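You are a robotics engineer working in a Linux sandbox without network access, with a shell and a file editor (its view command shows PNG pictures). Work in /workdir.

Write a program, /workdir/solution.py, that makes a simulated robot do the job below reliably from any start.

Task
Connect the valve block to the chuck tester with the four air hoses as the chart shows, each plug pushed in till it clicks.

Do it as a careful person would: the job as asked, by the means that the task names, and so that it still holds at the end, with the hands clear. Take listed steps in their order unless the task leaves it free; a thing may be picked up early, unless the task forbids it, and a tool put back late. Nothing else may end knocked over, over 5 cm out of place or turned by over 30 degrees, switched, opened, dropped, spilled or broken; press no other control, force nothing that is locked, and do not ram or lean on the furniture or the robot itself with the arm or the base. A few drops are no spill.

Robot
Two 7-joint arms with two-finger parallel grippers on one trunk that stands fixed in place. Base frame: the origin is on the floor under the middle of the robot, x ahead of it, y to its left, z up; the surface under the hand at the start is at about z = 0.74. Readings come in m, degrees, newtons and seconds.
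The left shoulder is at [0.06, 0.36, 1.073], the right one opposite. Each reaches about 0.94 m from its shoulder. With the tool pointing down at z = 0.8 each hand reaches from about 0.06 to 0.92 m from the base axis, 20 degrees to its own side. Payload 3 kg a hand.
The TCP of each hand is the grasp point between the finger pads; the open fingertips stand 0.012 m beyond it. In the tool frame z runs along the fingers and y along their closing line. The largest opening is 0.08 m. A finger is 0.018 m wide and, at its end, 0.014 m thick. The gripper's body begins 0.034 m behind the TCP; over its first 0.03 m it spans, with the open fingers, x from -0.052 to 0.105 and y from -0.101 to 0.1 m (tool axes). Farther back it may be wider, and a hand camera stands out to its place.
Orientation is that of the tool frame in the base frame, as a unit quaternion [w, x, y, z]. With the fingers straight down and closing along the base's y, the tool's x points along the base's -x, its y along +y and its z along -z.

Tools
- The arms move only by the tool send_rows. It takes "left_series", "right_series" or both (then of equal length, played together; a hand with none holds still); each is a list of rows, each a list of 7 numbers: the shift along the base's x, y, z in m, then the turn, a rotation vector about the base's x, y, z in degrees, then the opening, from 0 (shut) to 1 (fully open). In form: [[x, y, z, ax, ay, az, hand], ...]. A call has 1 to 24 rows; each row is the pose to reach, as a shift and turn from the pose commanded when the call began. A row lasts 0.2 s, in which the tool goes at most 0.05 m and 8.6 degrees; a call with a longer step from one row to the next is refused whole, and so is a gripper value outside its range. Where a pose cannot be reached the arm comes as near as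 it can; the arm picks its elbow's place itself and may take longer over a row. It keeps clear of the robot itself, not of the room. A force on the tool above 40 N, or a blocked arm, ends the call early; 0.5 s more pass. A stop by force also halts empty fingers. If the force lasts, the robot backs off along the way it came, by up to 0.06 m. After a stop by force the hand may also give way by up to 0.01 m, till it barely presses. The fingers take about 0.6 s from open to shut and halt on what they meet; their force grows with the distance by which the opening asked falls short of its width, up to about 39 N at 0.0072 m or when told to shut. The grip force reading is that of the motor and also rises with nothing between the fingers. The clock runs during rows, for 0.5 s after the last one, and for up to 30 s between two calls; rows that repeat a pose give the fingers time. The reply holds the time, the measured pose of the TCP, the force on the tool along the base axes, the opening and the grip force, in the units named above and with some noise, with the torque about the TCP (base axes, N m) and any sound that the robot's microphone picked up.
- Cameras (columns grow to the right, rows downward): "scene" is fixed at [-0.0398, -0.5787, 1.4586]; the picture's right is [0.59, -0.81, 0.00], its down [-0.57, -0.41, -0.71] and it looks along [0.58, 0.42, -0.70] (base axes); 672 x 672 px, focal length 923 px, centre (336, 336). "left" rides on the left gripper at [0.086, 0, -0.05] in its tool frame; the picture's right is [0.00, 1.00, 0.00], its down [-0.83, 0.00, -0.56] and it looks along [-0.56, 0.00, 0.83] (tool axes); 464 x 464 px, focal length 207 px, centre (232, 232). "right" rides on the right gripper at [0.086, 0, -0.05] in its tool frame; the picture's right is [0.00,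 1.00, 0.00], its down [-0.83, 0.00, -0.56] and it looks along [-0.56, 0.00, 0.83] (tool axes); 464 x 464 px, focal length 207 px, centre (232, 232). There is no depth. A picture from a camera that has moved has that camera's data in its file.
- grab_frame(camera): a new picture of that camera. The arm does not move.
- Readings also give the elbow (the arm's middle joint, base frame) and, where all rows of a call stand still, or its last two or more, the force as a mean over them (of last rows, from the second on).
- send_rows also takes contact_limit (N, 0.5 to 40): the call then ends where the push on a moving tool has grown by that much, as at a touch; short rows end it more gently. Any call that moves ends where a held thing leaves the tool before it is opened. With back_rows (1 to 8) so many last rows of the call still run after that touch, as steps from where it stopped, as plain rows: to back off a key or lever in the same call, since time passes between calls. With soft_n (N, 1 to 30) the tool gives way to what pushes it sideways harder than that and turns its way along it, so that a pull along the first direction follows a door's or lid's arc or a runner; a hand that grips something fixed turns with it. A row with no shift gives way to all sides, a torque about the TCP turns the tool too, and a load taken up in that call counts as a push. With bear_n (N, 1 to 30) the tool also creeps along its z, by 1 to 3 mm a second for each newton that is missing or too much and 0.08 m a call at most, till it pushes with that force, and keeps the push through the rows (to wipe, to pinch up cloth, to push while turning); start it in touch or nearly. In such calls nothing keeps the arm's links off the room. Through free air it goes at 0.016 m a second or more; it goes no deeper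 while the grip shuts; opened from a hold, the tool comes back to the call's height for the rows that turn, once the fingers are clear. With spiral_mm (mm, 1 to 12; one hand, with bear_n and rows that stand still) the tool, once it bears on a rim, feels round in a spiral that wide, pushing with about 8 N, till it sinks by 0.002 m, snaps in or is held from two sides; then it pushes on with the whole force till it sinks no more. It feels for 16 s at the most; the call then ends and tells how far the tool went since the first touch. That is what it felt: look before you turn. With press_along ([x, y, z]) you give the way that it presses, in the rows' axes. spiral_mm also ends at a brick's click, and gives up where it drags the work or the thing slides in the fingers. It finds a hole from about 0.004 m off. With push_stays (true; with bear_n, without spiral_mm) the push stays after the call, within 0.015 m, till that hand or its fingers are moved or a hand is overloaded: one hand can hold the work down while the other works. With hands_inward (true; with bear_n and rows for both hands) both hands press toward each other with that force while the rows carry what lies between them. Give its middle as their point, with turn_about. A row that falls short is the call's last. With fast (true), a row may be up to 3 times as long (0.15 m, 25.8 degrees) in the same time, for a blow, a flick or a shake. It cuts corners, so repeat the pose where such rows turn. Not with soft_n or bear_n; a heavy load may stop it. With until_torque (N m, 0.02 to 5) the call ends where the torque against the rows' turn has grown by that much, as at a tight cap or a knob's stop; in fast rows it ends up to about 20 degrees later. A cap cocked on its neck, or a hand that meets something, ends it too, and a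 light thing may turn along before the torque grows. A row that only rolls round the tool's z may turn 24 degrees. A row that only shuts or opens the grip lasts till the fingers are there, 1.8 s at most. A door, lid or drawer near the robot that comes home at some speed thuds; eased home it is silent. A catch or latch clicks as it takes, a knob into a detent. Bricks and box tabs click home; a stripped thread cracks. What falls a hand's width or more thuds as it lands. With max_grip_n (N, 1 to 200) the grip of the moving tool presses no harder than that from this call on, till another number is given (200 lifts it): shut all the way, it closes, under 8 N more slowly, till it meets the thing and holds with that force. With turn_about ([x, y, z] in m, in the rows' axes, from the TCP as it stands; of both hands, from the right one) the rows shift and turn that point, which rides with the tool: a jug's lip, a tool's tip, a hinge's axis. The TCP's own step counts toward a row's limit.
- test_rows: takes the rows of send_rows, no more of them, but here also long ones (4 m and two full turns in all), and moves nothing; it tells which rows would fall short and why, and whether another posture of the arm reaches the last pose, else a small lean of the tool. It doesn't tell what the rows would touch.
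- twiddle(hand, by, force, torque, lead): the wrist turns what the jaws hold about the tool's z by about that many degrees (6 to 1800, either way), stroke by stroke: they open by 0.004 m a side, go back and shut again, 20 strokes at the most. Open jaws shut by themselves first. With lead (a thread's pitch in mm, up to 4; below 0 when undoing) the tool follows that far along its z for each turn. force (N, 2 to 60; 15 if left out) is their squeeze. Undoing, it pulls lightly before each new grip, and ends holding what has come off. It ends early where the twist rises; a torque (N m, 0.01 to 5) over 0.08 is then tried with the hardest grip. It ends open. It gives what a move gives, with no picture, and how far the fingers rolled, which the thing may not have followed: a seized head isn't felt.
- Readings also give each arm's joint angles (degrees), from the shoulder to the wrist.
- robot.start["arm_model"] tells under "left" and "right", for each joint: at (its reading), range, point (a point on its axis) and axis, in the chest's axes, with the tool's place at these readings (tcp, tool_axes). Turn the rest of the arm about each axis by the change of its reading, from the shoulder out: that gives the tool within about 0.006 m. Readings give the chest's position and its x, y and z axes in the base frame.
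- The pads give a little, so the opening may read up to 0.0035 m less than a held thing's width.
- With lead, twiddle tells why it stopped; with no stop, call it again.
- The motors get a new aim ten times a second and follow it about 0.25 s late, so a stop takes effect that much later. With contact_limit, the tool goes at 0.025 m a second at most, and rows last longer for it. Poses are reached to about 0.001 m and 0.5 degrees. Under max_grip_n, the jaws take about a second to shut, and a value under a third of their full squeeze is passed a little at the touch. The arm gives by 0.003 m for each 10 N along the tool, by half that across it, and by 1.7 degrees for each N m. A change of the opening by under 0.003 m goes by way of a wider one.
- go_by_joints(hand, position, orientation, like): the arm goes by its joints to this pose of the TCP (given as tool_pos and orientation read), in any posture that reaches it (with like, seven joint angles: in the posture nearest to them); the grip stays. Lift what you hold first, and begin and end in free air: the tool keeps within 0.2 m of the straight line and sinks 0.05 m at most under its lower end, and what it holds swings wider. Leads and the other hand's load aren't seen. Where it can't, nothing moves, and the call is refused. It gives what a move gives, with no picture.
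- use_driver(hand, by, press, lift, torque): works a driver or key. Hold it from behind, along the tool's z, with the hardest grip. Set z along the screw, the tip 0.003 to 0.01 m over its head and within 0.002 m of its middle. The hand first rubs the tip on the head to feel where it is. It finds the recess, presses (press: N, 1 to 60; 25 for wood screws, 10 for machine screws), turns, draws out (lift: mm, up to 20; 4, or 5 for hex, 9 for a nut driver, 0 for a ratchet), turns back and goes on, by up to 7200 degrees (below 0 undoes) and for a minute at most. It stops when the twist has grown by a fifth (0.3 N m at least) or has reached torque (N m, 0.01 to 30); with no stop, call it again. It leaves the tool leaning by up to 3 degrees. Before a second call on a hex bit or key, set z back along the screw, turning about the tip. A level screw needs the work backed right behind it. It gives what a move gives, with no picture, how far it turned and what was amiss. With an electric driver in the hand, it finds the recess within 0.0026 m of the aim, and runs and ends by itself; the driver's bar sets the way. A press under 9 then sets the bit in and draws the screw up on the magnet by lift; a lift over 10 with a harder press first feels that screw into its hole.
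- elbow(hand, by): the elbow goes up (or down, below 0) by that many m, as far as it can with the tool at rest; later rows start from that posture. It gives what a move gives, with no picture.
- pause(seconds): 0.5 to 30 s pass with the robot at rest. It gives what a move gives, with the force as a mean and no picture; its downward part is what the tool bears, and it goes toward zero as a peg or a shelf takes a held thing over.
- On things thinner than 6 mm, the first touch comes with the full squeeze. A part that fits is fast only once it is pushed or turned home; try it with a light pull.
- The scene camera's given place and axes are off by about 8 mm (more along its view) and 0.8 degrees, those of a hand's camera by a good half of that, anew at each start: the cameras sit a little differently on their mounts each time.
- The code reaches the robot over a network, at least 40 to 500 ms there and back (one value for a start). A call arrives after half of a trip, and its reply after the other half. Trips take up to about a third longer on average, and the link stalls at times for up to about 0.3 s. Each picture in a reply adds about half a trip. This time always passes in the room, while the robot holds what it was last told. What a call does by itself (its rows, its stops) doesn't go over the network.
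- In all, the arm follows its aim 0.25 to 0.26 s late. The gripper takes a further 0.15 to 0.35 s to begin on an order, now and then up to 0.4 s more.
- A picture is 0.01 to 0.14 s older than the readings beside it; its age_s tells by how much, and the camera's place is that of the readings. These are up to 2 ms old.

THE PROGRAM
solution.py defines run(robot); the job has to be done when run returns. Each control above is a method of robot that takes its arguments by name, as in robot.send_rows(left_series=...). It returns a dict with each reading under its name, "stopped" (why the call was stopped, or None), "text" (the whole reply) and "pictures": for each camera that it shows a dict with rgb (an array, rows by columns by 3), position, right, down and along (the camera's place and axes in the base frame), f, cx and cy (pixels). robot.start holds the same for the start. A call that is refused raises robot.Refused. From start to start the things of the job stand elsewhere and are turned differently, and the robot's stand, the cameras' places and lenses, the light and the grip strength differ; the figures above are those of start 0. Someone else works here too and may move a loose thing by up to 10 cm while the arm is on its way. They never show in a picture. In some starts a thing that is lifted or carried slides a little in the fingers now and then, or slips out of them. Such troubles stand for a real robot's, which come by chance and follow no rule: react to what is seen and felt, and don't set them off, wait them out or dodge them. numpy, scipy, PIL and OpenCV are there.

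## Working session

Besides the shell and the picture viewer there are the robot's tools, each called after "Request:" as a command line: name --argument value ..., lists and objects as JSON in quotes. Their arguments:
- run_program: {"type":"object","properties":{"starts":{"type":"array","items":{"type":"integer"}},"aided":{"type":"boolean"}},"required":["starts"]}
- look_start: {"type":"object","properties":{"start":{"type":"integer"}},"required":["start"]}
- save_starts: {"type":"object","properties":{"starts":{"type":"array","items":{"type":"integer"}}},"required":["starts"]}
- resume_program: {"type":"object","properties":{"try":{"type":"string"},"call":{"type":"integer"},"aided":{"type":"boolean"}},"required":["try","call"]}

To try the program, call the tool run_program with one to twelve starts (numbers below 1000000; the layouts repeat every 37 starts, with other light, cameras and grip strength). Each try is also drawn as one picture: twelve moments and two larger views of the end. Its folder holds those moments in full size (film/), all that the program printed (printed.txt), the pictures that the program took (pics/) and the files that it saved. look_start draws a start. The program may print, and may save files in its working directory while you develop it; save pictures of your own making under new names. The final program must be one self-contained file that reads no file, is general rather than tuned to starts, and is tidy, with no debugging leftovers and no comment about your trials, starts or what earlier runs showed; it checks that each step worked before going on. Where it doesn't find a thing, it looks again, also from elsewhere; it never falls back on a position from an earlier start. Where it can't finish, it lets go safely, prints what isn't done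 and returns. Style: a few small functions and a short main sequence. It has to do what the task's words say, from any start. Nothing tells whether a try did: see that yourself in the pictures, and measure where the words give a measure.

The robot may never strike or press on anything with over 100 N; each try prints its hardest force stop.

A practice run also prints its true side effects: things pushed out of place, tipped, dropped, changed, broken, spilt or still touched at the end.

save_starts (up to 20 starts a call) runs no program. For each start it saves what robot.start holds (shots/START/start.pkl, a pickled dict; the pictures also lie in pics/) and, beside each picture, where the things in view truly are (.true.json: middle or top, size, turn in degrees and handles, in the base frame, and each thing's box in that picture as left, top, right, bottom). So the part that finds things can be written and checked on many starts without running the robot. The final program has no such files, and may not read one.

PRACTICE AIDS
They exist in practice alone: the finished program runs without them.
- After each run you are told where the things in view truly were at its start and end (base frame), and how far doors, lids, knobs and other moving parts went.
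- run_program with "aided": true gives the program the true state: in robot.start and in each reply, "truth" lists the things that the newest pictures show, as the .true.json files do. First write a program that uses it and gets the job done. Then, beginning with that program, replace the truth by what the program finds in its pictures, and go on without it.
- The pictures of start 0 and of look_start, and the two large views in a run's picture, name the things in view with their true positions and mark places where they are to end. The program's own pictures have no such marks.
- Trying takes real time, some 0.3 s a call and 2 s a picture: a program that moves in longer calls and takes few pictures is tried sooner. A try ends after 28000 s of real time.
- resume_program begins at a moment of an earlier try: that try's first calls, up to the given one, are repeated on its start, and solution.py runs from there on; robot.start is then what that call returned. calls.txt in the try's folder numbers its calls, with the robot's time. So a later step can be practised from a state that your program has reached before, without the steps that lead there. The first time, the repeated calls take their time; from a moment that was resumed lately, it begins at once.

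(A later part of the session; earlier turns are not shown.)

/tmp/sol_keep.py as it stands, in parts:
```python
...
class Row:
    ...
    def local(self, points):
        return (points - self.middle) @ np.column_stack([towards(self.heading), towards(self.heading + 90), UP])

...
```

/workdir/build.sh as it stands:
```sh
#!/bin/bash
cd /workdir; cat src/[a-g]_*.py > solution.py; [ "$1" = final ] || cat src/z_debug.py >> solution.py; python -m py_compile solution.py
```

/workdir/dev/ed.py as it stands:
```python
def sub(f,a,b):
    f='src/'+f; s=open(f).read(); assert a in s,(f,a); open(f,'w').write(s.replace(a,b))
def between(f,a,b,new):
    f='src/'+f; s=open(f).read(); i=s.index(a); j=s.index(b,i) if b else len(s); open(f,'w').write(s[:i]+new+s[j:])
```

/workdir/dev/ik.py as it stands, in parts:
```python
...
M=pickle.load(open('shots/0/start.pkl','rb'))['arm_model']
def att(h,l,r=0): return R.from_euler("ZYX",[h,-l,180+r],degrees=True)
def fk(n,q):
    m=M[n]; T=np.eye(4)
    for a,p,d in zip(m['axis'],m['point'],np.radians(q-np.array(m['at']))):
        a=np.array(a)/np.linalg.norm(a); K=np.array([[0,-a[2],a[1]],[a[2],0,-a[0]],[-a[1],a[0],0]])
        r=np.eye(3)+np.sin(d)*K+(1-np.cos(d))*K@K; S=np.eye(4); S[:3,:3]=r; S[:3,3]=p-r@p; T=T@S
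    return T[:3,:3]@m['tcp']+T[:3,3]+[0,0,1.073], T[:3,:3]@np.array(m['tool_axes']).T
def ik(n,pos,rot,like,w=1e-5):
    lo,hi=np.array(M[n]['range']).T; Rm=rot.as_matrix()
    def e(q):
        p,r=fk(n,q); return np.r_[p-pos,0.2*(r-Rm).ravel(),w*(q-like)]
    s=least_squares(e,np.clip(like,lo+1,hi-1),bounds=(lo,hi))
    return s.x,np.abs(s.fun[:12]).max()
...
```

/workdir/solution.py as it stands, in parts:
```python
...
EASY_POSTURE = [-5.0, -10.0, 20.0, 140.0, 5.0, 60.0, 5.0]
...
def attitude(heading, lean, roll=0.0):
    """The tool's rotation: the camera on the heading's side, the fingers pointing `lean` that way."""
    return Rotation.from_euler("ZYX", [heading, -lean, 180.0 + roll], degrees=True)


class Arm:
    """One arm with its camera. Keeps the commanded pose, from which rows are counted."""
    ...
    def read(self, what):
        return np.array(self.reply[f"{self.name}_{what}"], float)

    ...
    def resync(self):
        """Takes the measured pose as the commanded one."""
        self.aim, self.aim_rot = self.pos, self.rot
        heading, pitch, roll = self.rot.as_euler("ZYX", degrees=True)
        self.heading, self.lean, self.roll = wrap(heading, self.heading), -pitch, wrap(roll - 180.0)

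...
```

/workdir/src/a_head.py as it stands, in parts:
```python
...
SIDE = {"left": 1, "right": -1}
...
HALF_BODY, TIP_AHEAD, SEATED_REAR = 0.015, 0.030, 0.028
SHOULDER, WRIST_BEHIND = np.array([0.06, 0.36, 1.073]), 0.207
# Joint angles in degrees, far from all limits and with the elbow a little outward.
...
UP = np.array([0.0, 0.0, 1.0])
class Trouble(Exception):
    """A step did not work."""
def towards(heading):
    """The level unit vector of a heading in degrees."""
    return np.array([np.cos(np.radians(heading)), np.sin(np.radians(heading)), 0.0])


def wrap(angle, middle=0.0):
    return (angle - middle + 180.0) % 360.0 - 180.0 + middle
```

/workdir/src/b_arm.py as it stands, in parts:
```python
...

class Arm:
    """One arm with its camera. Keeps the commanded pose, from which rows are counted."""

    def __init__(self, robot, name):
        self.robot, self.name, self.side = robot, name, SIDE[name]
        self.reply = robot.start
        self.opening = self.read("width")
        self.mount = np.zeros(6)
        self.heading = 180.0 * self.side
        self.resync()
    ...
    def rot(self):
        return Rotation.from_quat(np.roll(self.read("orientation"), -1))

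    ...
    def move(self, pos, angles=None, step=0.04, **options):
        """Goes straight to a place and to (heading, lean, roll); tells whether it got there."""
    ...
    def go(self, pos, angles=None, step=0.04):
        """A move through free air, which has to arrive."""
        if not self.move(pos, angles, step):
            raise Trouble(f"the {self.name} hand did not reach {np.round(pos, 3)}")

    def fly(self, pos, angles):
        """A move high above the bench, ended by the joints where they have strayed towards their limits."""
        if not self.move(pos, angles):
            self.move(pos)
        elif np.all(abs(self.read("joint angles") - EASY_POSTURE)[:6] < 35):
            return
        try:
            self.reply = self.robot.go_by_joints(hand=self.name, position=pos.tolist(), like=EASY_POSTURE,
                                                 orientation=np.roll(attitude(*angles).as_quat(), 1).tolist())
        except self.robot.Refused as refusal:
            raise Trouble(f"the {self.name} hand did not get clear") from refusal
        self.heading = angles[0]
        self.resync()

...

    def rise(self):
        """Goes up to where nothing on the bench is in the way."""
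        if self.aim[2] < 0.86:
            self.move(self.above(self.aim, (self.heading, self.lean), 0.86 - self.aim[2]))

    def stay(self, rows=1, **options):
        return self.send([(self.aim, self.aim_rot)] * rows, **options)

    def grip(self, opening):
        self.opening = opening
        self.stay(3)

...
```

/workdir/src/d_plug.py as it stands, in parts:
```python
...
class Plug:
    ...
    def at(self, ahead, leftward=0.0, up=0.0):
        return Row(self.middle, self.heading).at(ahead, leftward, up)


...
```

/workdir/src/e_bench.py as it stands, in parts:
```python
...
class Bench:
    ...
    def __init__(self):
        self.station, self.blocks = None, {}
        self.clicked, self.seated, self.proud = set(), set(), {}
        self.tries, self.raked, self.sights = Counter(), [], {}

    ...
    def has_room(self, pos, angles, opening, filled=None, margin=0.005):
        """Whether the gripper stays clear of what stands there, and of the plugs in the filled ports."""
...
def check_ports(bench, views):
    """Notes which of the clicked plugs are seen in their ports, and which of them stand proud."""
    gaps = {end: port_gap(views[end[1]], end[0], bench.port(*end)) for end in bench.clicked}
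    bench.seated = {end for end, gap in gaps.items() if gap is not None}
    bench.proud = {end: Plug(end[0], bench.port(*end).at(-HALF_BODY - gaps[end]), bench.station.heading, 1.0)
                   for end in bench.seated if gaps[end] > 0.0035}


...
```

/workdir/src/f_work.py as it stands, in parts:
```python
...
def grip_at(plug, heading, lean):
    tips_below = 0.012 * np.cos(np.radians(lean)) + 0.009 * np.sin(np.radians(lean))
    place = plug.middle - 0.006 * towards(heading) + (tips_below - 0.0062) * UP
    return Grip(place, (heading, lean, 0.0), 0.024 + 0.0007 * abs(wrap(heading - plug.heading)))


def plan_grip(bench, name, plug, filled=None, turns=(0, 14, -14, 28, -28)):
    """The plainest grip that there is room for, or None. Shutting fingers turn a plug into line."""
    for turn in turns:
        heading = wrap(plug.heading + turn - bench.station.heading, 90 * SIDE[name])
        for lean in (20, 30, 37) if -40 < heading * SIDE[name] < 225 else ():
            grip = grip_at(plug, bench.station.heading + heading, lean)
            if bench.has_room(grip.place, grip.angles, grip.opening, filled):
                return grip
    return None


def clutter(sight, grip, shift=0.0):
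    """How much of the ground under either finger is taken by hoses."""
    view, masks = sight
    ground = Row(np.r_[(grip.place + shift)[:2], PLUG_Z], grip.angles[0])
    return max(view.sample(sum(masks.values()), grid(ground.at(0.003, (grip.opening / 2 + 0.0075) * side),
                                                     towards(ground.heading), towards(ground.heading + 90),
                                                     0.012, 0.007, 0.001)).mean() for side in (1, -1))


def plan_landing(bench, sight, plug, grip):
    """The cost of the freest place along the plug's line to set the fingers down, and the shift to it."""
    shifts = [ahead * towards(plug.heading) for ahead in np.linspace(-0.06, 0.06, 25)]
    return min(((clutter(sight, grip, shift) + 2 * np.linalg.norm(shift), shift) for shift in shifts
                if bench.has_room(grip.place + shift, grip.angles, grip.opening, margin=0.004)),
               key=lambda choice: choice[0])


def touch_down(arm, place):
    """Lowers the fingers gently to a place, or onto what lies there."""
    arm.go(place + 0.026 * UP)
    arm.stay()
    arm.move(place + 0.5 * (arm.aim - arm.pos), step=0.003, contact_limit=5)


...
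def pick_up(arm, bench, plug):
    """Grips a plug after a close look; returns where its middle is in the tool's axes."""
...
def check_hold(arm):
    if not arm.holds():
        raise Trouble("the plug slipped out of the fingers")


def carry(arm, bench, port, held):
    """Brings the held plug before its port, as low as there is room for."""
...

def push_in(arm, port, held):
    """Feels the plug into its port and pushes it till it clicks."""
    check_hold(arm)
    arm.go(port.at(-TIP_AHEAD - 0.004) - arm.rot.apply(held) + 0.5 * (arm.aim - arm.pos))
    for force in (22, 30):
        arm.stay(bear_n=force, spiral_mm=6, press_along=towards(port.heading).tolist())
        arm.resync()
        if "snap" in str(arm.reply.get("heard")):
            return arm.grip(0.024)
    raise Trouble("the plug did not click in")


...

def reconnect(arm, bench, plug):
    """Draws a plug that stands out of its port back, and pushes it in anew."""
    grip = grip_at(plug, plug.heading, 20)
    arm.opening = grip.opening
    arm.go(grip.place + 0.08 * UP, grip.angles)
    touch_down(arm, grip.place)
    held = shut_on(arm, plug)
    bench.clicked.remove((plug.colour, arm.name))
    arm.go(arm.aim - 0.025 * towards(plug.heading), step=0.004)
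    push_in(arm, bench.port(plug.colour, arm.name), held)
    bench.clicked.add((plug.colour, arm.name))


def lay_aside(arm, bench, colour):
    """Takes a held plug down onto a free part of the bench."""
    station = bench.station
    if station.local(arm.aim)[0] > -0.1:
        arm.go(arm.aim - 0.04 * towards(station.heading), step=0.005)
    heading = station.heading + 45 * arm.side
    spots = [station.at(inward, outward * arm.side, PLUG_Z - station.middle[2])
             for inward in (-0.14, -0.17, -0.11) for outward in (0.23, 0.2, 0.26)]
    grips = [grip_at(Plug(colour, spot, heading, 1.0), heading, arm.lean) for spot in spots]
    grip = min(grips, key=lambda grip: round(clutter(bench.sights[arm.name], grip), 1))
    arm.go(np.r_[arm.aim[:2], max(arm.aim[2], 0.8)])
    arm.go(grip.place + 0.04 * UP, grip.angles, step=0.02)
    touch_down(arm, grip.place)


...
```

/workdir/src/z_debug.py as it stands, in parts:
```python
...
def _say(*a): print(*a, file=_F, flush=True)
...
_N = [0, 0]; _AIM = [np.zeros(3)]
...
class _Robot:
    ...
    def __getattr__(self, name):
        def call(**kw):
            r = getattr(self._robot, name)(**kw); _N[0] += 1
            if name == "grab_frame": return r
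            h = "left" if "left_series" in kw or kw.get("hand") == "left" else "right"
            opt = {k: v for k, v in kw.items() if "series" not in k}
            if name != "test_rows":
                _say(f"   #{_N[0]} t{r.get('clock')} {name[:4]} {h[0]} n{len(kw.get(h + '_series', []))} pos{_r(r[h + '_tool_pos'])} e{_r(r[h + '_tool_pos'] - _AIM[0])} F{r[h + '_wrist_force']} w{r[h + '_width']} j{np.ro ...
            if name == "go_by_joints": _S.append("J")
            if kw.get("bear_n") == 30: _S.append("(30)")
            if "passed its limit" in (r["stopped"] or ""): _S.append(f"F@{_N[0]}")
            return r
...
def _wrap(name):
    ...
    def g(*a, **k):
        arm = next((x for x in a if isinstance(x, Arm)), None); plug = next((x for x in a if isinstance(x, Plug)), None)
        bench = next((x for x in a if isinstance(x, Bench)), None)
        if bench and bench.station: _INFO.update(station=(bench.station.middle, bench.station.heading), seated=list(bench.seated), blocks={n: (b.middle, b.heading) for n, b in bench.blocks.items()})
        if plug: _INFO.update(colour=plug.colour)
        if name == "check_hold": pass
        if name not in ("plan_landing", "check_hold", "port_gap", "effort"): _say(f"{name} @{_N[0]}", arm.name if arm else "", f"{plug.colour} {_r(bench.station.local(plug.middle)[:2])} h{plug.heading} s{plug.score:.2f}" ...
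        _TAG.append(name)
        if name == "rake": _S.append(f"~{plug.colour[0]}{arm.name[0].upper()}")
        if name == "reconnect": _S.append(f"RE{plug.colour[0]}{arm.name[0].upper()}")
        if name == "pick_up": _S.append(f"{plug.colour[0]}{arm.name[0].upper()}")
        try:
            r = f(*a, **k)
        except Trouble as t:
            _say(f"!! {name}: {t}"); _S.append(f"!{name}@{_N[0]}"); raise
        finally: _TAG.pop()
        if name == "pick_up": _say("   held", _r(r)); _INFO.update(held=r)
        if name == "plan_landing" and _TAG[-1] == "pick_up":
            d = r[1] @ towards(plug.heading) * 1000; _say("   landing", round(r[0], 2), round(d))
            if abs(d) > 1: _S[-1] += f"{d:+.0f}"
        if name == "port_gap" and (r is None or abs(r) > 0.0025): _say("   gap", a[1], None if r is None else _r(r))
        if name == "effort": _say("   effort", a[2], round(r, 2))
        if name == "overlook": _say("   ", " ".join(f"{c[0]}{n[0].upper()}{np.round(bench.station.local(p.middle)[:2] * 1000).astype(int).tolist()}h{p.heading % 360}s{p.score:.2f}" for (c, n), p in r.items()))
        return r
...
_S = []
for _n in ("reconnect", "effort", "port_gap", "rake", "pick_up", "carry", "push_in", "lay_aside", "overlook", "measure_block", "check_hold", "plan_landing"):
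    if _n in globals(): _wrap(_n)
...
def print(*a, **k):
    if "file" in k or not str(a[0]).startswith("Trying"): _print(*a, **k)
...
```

Request:
run_program --starts '[24,18]'

```text
start 24: the program ran to its end; ended at 975 s after 390 calls; force stops 0; side effects: none; picture: runs/021_start24/film.png
truly, at the start (base frame, m): red air hose middle [0.544, -0.138, 0.744]; red hose plug middle [0.541, 0.108, 0.748], turned -166.0 degrees; red hose plug middle [0.546, -0.383, 0.748], turned -163.0 degrees; blue air hose middle [0.321, -0.161, 0.744]; blue hose plug middle [0.311, 0.084, 0.748], turned -165.0 degrees; blue hose plug middle [0.33, -0.406, 0.748], turned -168.0 degrees; yellow air hose middle [0.441, -0.137, 0.744]; yellow hose plug middle [0.445, 0.108, 0.748], turned -162.0 degrees; yellow hose plug middle [0.436, -0.383, 0.748], turned -163.0 degrees; green air hose middle [0.368, -0.17, 0.744]; green hose plug middle [0.361, 0.076, 0.748], turned -166.0 degrees; green hose plug middle [0.374, -0.415, 0.748], turned -166.0 degrees; hose chart middle [0.785, -0.148, 0.873], turned -97.0 degrees; brass height sleeve middle [0.49, -0.61, 0.794], turned -90.0 degrees
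truly, at the end (base frame, m): red air hose middle [0.544, -0.138, 0.744]; red hose plug middle [0.541, 0.108, 0.748], turned -167.0 degrees; red hose plug middle [0.546, -0.383, 0.748], turned -164.0 degrees; blue air hose middle [0.32, -0.161, 0.744]; blue hose plug middle [0.311, 0.084, 0.748], turned -172.0 degrees; blue hose plug middle [0.33, -0.406, 0.748], turned -173.0 degrees; yellow air hose middle [0.377, -0.135, 0.748]; yellow hose plug middle [0.437, 0.094, 0.748], turned -45.0 degrees; yellow hose plug middle [0.408, -0.369, 0.748], turned -138.0 degrees; green air hose middle [0.366, -0.17, 0.744]; green hose plug middle [0.34, 0.074, 0.748], turned -179.0 degrees; green hose plug middle [0.374, -0.415, 0.748], turned 175.0 degrees; brass height sleeve middle [0.49, -0.61, 0.794], turned -90.0 degrees; round anvil middle [0.37, -0.61, 0.757], turned -90.0 degrees; anvil holder middle [0.37, -0.61, 0.747], turned -90.0 degrees; hose chart middle [0.785, -0.148, 0.873], turned -97.0 degrees
17 0.0045 plain 0.017 p22[5,0,1] p30[7,0,-5] p30[7,1,-6]
17 0.0045 tilt 0.017 p22[5,1,1] t[5,1,2] p30[16,1,-3]SNAP
17 0 plain 0.0171 p22[7,-1,2] p30[8,1,4] p30[27,2,16]
17 0 tilt 0.0172 p22[5,1,6] p30[26,4,18] p30[26,3,25]
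22 0.0045 plain 0.0171 p22[4,0,1] p30[6,0,5] p30[24,1,13]
22 0.0045 tilt 0.0171 p22[2,1,5] t[1,1,5] p30[15,1,-3]SNAP
10 0.004 plain 0.0171 p22[9,0,-0] p30[14,0,-1]SNAP
10 0.004 tilt 0.0174 p22[7,1,1] p30[10,1,-1] p30[10,1,-2]
-15 -0.004 plain 0.0173 p22[7,1,-2] p30[14,1,1]SNAP
-15 -0.004 tilt 0.0172 p22[6,1,-1] p30[13,1,4]SNAP
-22 0 plain 0.0173 p22[3,1,-2] p30[12,1,-9] p30[11,1,-9]
-22 0 tilt 0.0173 p22[10,2,-9] p30[10,1,-8] p30[10,1,-8]

start 18: the program crashed; ended at 83 s after 47 calls; force stops 0; side effects: none; picture: runs/021_start18/film.png
truly, at the start (base frame, m): red air hose middle [0.501, -0.14, 0.745]; red hose plug middle [0.469, 0.102, 0.748], turned 179.0 degrees; red hose plug middle [0.582, -0.369, 0.748], turned -62.0 degrees; blue air hose middle [0.357, -0.156, 0.744]; blue hose plug middle [0.342, 0.089, 0.748], turned -164.0 degrees; blue hose plug middle [0.371, -0.401, 0.748], turned -167.0 degrees; yellow air hose middle [0.54, -0.08, 0.744]; yellow hose plug middle [0.557, 0.163, 0.748], turned -174.0 degrees; yellow hose plug middle [0.51, -0.323, 0.748], turned 160.0 degrees; green air hose middle [0.417, -0.166, 0.744]; green hose plug middle [0.42, 0.08, 0.748], turned -168.0 degrees; green hose plug middle [0.414, -0.411, 0.748], turned -168.0 degrees
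truly, at the end (base frame, m): red air hose middle [0.501, -0.14, 0.745]; red hose plug middle [0.469, 0.102, 0.748], turned 179.0 degrees; red hose plug middle [0.582, -0.369, 0.748], turned -62.0 degrees; blue air hose middle [0.357, -0.156, 0.744]; blue hose plug middle [0.342, 0.089, 0.748], turned -164.0 degrees; blue hose plug middle [0.371, -0.401, 0.748], turned -167.0 degrees; yellow air hose middle [0.54, -0.08, 0.744]; yellow hose plug middle [0.557, 0.163, 0.748], turned -174.0 degrees; yellow hose plug middle [0.51, -0.323, 0.748], turned 160.0 degrees; green air hose middle [0.417, -0.166, 0.744]; green hose plug middle [0.42, 0.08, 0.748], turned -168.0 degrees; green hose plug middle [0.414, -0.411, 0.748], turned -168.0 degrees; brass height sleeve middle [0.54, -0.61, 0.794], turned -90.0 degrees; round anvil middle [0.42, -0.61, 0.757], turned -90.0 degrees; anvil holder middle [0.42, -0.61, 0.747], turned -90.0 degrees; hose chart middle [0.864, -0.144, 0.873], turned -93.0 degrees
Traceback (most recent call last):
  File "solution.py", line 832, in run
    try: trial(arm, bench, plugs[end], delta, dz, mode)
         ~~~~~^^^^^^^^^^^^^^^^^^^^^^^^^^^^^^^^^^^^^^^^^
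  File "solution.py", line 795, in trial
    try: held = pick_up(arm, bench, plug)
                ~~~~~~~^^^^^^^^^^^^^^^^^^
  File "solution.py", line 620, in pick_up
    shift = plan_landing(bench, with_tips(view, masks, near), plug, grip)[1]
            ~~~~~~~~~~~~^^^^^^^^^^^^^^^^^^^^^^^^^^^^^^^^^^^^^^^^^^^^^^^^^
  File "solution.py", line 559, in plan_landing
    return min(((clutter(sight, grip, shift) + 2 * np.linalg.norm(shift), shift) for shift in shifts
ValueError: min() iterable argument is empty
```

```bash
cd /workdir && tail -5 runs/019_start19/calls.txt | cut -c1-400; cat dev/ik.py | head -40
```

```text
344 560.1 s send_rows
345 562.0 s send_rows
346 563.0 s send_rows
347 564.4 s send_rows
348 565.5 s send_rows
import pickle,numpy as np,sys
from scipy.spatial.transform import Rotation as R
from scipy.optimize import least_squares
M=pickle.load(open('shots/0/start.pkl','rb'))['arm_model']
def att(h,l,r=0): return R.from_euler("ZYX",[h,-l,180+r],degrees=True)
def fk(n,q):
    m=M[n]; T=np.eye(4)
    for a,p,d in zip(m['axis'],m['point'],np.radians(q-np.array(m['at']))):
        a=np.array(a)/np.linalg.norm(a); K=np.array([[0,-a[2],a[1]],[a[2],0,-a[0]],[-a[1],a[0],0]])
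        r=np.eye(3)+np.sin(d)*K+(1-np.cos(d))*K@K; S=np.eye(4); S[:3,:3]=r; S[:3,3]=p-r@p; T=T@S
    return T[:3,:3]@m['tcp']+T[:3,3]+[0,0,1.073], T[:3,:3]@np.array(m['tool_axes']).T
def ik(n,pos,rot,like,w=1e-5):
    lo,hi=np.array(M[n]['range']).T; Rm=rot.as_matrix()
    def e(q):
        p,r=fk(n,q); return np.r_[p-pos,0.2*(r-Rm).ravel(),w*(q-like)]
    s=least_squares(e,np.clip(like,lo+1,hi-1),bounds=(lo,hi))
    return s.x,np.abs(s.fun[:12]).max()
if __name__=='__main__':
    rng=np.random.default_rng(0); lo,hi=np.array(M['right']['range']).T
    for pos,h,l in (([.272,-.31,.856],-90,20),([.272,-.31,.756],-90,20),([.272,-.31,.856],-90,37),([.272,-.31,.80],-90,37)):
        print(pos,h,l); S=[]
        for _ in range(40):
            q,e=ik('right',np.array(pos),att(h,l),rng.uniform(lo,hi)*[.6,1,.6,1,1,1,1])
            if e<2e-3: S.append(q)
        S.sort(key=lambda q:q[4])
        last=None
        for q in S:
            if last is None or abs(q-last).max()>25: print('   ',q.round().astype(int).tolist()); last=q
```

```bash
cd /workdir && python - <<'EOF'
import sys; sys.path.insert(0,'dev')
from ik import *
print(M['right']['range'])
for q in ([62,24,-58,122,-165,-32,39],[48,31,-50,123,-124,-26,-42]):
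    p,r=fk('right',np.array(q,float)); print(p.round(3),R.from_matrix(r).as_euler('ZYX',degrees=True).round(0))
    q0=np.array(q,float)
    for tgt,ang in (([.44,-.37,1.0],(-180,10)),([.44,-.37,1.0],(0,10)),([.44,-.37,1.0],(-90,10)),([.5,-.32,1.0],(-90,0)),([.44,-.37,1.1],(-180,10))):
        q1,e=ik('right',np.array(tgt),att(*ang),np.array([-5,-10,20,140,5,60,5.]))
        P=np.array([fk('right',q0+t*(q1-q0))[0] for t in np.linspace(0,1,21)])
        d=P[-1]-P[0]; t=np.clip((P-P[0])@d/(d@d),0,1); dev=np.linalg.norm(P-P[0]-t[:,None]*d,axis=1).max()
        print('  ',tgt,ang,q1.round(),round(e,4),'dev',dev.round(3),'sink',(min(P[0,2],P[-1,2])-P[:,2].min()).round(3))
EOF
```

```text
[[-164.0, 164.0], [-99.0, 99.0], [-164.0, 164.0], [6.0, 174.0], [-164.0, 164.0], [-33.0, 179.0], [-209.0, 119.0]]
[ 0.504 -0.315  0.922] [ -42.  -18. -178.]
   [0.44, -0.37, 1.0] (-180, 10) [-12. -18.  10. 147.   3.  61.  -4.] 0.0 dev 0.15 sink 0.011
   [0.44, -0.37, 1.0] (0, 10) [  26.  -33.  -31.  161.  -25.   40. -164.] 0.0 dev 0.116 sink 0.004
   [0.44, -0.37, 1.0] (-90, 10) [  1. -24.   1. 154. -13.  50. -80.] 0.0 dev 0.128 sink 0.01
   [0.5, -0.32, 1.0] (-90, 0) [ -0. -13.   5. 144.   2.  49. -86.] 0.0 dev 0.146 sink 0.011
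   [0.44, -0.37, 1.1] (-180, 10) [-11. -25.   9. 138.   3.  77.  -5.] 0.0 dev 0.199 sink 0.005
[ 0.549 -0.278  0.859] [  -1.  -19. -179.]
   [0.44, -0.37, 1.0] (-180, 10) [-12. -18.  10. 147.   3.  61.  -4.] 0.0 dev 0.14 sink 0.0
   [0.44, -0.37, 1.0] (0, 10) [  26.  -33.  -31.  161.  -25.   40. -164.] 0.0 dev 0.113 sink 0.0
   [0.44, -0.37, 1.0] (-90, 10) [  1. -24.   1. 154. -13.  50. -80.] 0.0 dev 0.115 sink 0.0
   [0.5, -0.32, 1.0] (-90, 0) [ -0. -13.   5. 144.   2.  49. -86.] 0.0 dev 0.12 sink 0.0
   [0.44, -0.37, 1.1] (-180, 10) [-11. -25.   9. 138.   3.  77.  -5.] 0.0 dev 0.179 sink 0.0
```

```bash
cd /workdir && cat > src/t_j.py <<'EOF'

def run(robot):
    arm = Arm(robot, "right")
    def joints(pos, ang, like):
        try:
            arm.reply = robot.go_by_joints(hand="right", position=list(pos), orientation=np.roll(attitude(*ang).as_quat(), 1).tolist(), **({"like": like} if like else {}))
            arm.heading = ang[0]; arm.resync(); print("  ok", pos, ang, arm.read("joint angles").round().tolist()); return True
        except robot.Refused as r: print("  no", pos, ang, bool(like), str(r)[:260]); return False
    for pos, ang, q in (([0.501, -0.3185, 0.921], (-42, 18, 0), [62, 24, -58, 122, -164, -32, 39]), ([0.549, -0.278, 0.859], (0, 20, 0), [48, 31, -50, 123, -124, -26, -42])):
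        for tgt in (([0.44, -0.37, 1.0], (-180, 10, 0), EASY_POSTURE), ([0.44, -0.37, 1.0], (-180, 10, 0), None), ([0.5, -0.32, 0.96], (-90, 0, 0), EASY_POSTURE), ([0.44, -0.37, 1.0], (-90, 10, 0), EASY_POSTURE)):
            if abs(arm.read("joint angles") - q).max() > 25:
                joints([0.5, -0.32, 0.96], (-60, 10, 0), EASY_POSTURE); joints(pos, ang, q)
            print("try"); joints(*tgt)
EOF
cat src/[a-g]_*.py src/t_j.py > solution.py
```

```text
(no output)
```

Request:
run_program --starts '[19]'

```text
start 19: the program ran to its end; ended at 82 s after 24 calls; force stops 5, the hardest at 53 N; side effects: none; picture: runs/022_start19/film.png
truly, at the start (base frame, m): red air hose middle [0.544, -0.155, 0.746]; red hose plug middle [0.485, 0.082, 0.748], turned 173.0 degrees; red hose plug middle [0.556, -0.398, 0.748], turned 154.0 degrees; blue air hose middle [0.374, -0.072, 0.745]; blue hose plug middle [0.441, 0.164, 0.748], turned 44.0 degrees; blue hose plug middle [0.301, -0.307, 0.748], turned 144.0 degrees; yellow air hose middle [0.527, -0.169, 0.744]; yellow hose plug middle [0.559, 0.072, 0.748], turned 178.0 degrees; yellow hose plug middle [0.476, -0.408, 0.748], turned 166.0 degrees; green air hose middle [0.368, -0.159, 0.744]; green hose plug middle [0.377, 0.086, 0.748], turned -166.0 degrees; green hose plug middle [0.353, -0.404, 0.748], turned -168.0 degrees; hose chart middle [0.794, -0.23, 0.873], turned -93.0 degrees; brass height sleeve middle [0.49, -0.61, 0.794], turned -90.0 degrees
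truly, at the end (base frame, m): red air hose middle [0.544, -0.155, 0.746]; red hose plug middle [0.485, 0.082, 0.748], turned 173.0 degrees; red hose plug middle [0.556, -0.398, 0.748], turned 154.0 degrees; blue air hose middle [0.374, -0.072, 0.745]; blue hose plug middle [0.441, 0.164, 0.748], turned 44.0 degrees; blue hose plug middle [0.301, -0.307, 0.748], turned 144.0 degrees; yellow air hose middle [0.527, -0.169, 0.744]; yellow hose plug middle [0.559, 0.072, 0.748], turned 178.0 degrees; yellow hose plug middle [0.476, -0.408, 0.748], turned 166.0 degrees; green air hose middle [0.368, -0.159, 0.744]; green hose plug middle [0.377, 0.086, 0.748], turned -166.0 degrees; green hose plug middle [0.353, -0.404, 0.748], turned -168.0 degrees; hose chart middle [0.794, -0.23, 0.873], turned -93.0 degrees
  ok [0.5, -0.32, 0.96] (-60, 10, 0) [-91.0, 49.0, 102.0, 144.0, -65.0, 68.0, -67.0]
  ok [0.501, -0.3185, 0.921] (-42, 18, 0) [92.0, -58.0, -84.0, 148.0, -86.0, 71.0, -74.0]
try
  ok [0.44, -0.37, 1.0] (-180, 10, 0) [-12.0, -18.0, 11.0, 148.0, 3.0, 61.0, -4.0]
  ok [0.5, -0.32, 0.96] (-60, 10, 0) [-91.0, 49.0, 102.0, 144.0, -65.0, 68.0, -67.0]
  ok [0.501, -0.3185, 0.921] (-42, 18, 0) [92.0, -58.0, -83.0, 148.0, -86.0, 71.0, -74.0]
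try
  ok [0.44, -0.37, 1.0] (-180, 10, 0) [14.0, -18.0, -15.0, 147.0, -5.0, 61.0, 3.0]
  ok [0.5, -0.32, 0.96] (-60, 10, 0) [-91.0, 49.0, 102.0, 144.0, -65.0, 68.0, -67.0]
  ok [0.501, -0.3185, 0.921] (-42, 18, 0) [92.0, -58.0, -84.0, 148.0, -86.0, 71.0, -74.0]
try
  ok [0.5, -0.32, 0.96] (-90, 0, 0) [33.0, -9.0, -28.0, 146.0, -6.0, 42.0, -80.0]
  ok [0.5, -0.32, 0.96] (-60, 10, 0) [-91.0, 49.0, 102.0, 143.0, -65.0, 68.0, -68.0]
  ok [0.501, -0.3185, 0.921] (-42, 18, 0) [92.0, -58.0, -84.0, 148.0, -86.0, 71.0, -74.0]
try
  ok [0.44, -0.37, 1.0] (-90, 10, 0) [35.0, -27.0, -33.0, 153.0, -30.0, 55.0, -66.0]
  ok [0.5, -0.32, 0.96] (-60, 10, 0) [-92.0, 49.0, 102.0, 144.0, -65.0, 68.0, -67.0]
  ok [0.549, -0.278, 0.859] (0, 20, 0) [-62.0, 42.0, 73.0, 135.0, -70.0, 51.0, -52.0]
try
  ok [0.44, -0.37, 1.0] (-180, 10, 0) [-60.0, 38.0, 71.0, 136.0, -67.0, 48.0, -49.0]
  ok [0.5, -0.32, 0.96] (-60, 10, 0) [-91.0, 49.0, 102.0, 144.0, -65.0, 68.0, -67.0]
  no [0.549, -0.278, 0.859] (0, 20, 0) True it found no way there; nothing moved
try
  ok [0.44, -0.37, 1.0] (-180, 10, 0) [-82.0, -64.0, 70.0, 142.0, 52.0, 88.0, -46.0]
  ok [0.5, -0.32, 0.96] (-60, 10, 0) [-91.0, 49.0, 102.0, 144.0, -65.0, 68.0, -67.0]
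  ok [0.549, -0.278, 0.859] (0, 20, 0) [-48.0, 37.0, 68.0, 132.0, -60.0, 58.0, -47.0]
try
  ok [0.5, -0.32, 0.96] (-90, 0, 0) [-43.0, 34.0, 61.0, 133.0, -57.0, 56.0, -50.0]
  ok [0.5, -0.32, 0.96] (-60, 10, 0) [-91.0, 49.0, 102.0, 144.0, -65.0, 68.0, -67.0]
  ok [0.549, -0.278, 0.859] (0, 20, 0) [-28.0, 28.0, 42.0, 138.0, -52.0, 17.0, -67.0]
try
  ok [0.44, -0.37, 1.0] (-90, 10, 0) [35.0, -27.0, -32.0, 153.0, -30.0, 55.0, -66.0]
```

```bash
cd /workdir && cat > /tmp/e.py <<'EOF'
exec(open('dev/ed.py').read())
sub('b_arm.py','''class Arm:
''','''def cramp(name, pos, angles):
    """How much further ahead the hand has to be for its wrist to keep off the shoulder."""
    wrist = pos - attitude(*angles).apply([0, 0, WRIST_BEHIND]) - SHOULDER * [1, SIDE[name], 1]
    return max(np.sqrt(max(LEAST_REACH ** 2 - wrist[1:] @ wrist[1:], 0)) - wrist[0], 0)


class Arm:
''')
sub('a_head.py','SHOULDER, WRIST_BEHIND = np.array([0.06, 0.36, 1.073]), 0.207','SHOULDER, WRIST_BEHIND, LEAST_REACH = np.array([0.06, 0.36, 1.073]), 0.207, 0.295')
between('b_arm.py','''        try:
            self.reply = self.robot.go_by''','    def rise','''        for higher in (0.0, 0.04, -0.04):
            with suppress(self.robot.Refused):
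                self.reply = self.robot.go_by_joints(
                    hand=self.name, position=(pos + higher * UP).tolist(), like=EASY_POSTURE,
                    orientation=np.roll(attitude(*angles).as_quat(), 1).tolist())
                self.heading = angles[0]
                self.resync()
                if self.move(pos, angles):
                    return
        raise Trouble(f"the {self.name} hand did not get clear")

    def above(self, place, angles, height):
        """That much over a place, and further ahead where the arm would be cramped."""
        pos = place + height * UP
        return pos + [cramp(self.name, pos, angles), 0, 0]

''')
between('f_work.py','def plan_grip','def clutter','''def plan_grip(bench, name, plug, filled=None, turns=(0, 14, -14, 28, -28)):
    """The plainest grip that there is room for, or None. Shutting fingers turn a plug into line."""
    headings = [wrap(plug.heading + turn - bench.station.heading, 90 * SIDE[name]) for turn in turns]
    grips = [grip_at(plug, bench.station.heading + heading, lean)
             for heading in headings if -40 < heading * SIDE[name] < 225 for lean in (20, 30, 37)]
    grips.sort(key=lambda grip: cramp(name, grip.place + 0.026 * UP, grip.angles))
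    return next((grip for grip in grips if bench.has_room(grip.place, grip.angles, grip.opening, filled)), None)


''')
between('f_work.py','def plan_landing','def touch_down','''def plan_landing(bench, sight, plug, grip):
    """The cost of the freest place along the plug's line to set the fingers down, and the shift to it."""
    def cost(shift):
        taken = clutter(sight, grip, shift)
        return taken + 8 * taken ** 2 + 2 * np.linalg.norm(shift)

    shifts = [ahead * towards(plug.heading) for ahead in np.linspace(-0.06, 0.06, 25)]
    shift = min((shift for shift in shifts if bench.has_room(grip.place + shift, grip.angles, grip.opening, margin=0.004)),
                key=cost)
    return cost(shift), shift


''')
between('f_work.py','def push_in','def reconnect','''def push_in(arm, bench, colour, held):
    """Feels the plug into its port and pushes till it clicks. Where it jams at the mouth, tips it up, then down."""
    end = colour, arm.name
    port = bench.port(*end)
    tip = held + TIP_AHEAD * arm.rot.inv().apply(towards(port.heading))
    check_hold(arm)
    arm.go(port.at(-0.004) - arm.rot.apply(tip) + 0.5 * (arm.aim - arm.pos))
    bench.clicked[end] = False
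    force, leans = 22, [arm.lean + 11, arm.lean - 8]
    while True:
        arm.stay(bear_n=force, spiral_mm=6, press_along=towards(port.heading).tolist())
        arm.resync()
        if "snap" in str(arm.reply.get("heard")):
            break
        check_hold(arm)
        point = arm.pos + arm.rot.apply(tip)
        if port.local(point)[0] > 0.0065 and force < 30:
            force = 30
        elif port.local(point)[0] < 0.012 and leans:
            angles = port.heading, leans.pop(0), 0.0
            arm.go(point - attitude(*angles).apply(tip), angles, step=0.002)
        else:
            raise Trouble("the plug did not click in")
    bench.clicked[end] = True
    arm.grip(0.024)


def connect(arm, bench, plug):
    """Takes a plug from the bench to its port."""
    held = pick_up(arm, bench, plug)
    below_pads = arm.pos[2] - grip_at(plug, arm.heading, arm.lean).place[2]
    arm.go(arm.above(arm.aim, (arm.heading, arm.lean), 0.045), step=0.015)
    check_hold(arm)
    if below_pads > 0.005:
        raise Trouble("the fingers have only the top of the plug")
    carry(arm, bench, bench.port(plug.colour, arm.name), held)
    push_in(arm, bench, plug.colour, held)


''')
between('f_work.py','    bench.clicked.remove((plug','def lay_aside','''    arm.go(arm.aim - 0.025 * towards(plug.heading), step=0.004)
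    push_in(arm, bench, plug.colour, held)


''')
sub('e_bench.py','self.clicked, self.seated, self.proud = set(), set(), {}','self.clicked, self.seated, self.proud = {}, set(), {}')
sub('e_bench.py','''Notes which of the clicked plugs are seen in their ports, and which of them stand proud.''','''Notes which of the plugs brought to their ports are seen there, and which of them are not home.''')
sub('e_bench.py','if gaps[end] > 0.0035}','if gaps[end] > 0.0035 or not bench.clicked[end]}')
sub('z_debug.py','''            if kw.get("bear_n") == 30: _S.append("(30)")''','''            if kw.get("bear_n") and "snap" not in str(r.get("heard")): _S.append(f"({kw['bear_n']}:{(r[h + '_tool_pos'][0] - _AIM[0][0]) * 1000:.0f},{(r[h + '_tool_pos'][2] - _AIM[0][2]) * 1000:.0f})")''')
sub('z_debug.py','"lay_aside", ','"lay_aside", "connect", ')
sub('z_debug.py','''_S.append(f"!{name}@{_N[0]}"); raise''','''_S.append(f"!{name}@{_N[0]}") if not _S or not _S[-1].endswith(f"@{_N[0]}") else 0; raise''')
sub('z_debug.py','''            r = getattr(self._robot, name)(**kw); _N[0] += 1''','''            try: r = getattr(self._robot, name)(**kw); _N[0] += 1
            except self.Refused as e: _say("REFUSED", name, e); _S.append("REF"); raise''')
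EOF
python /tmp/e.py && ./build.sh
```

```text
(no output)
```

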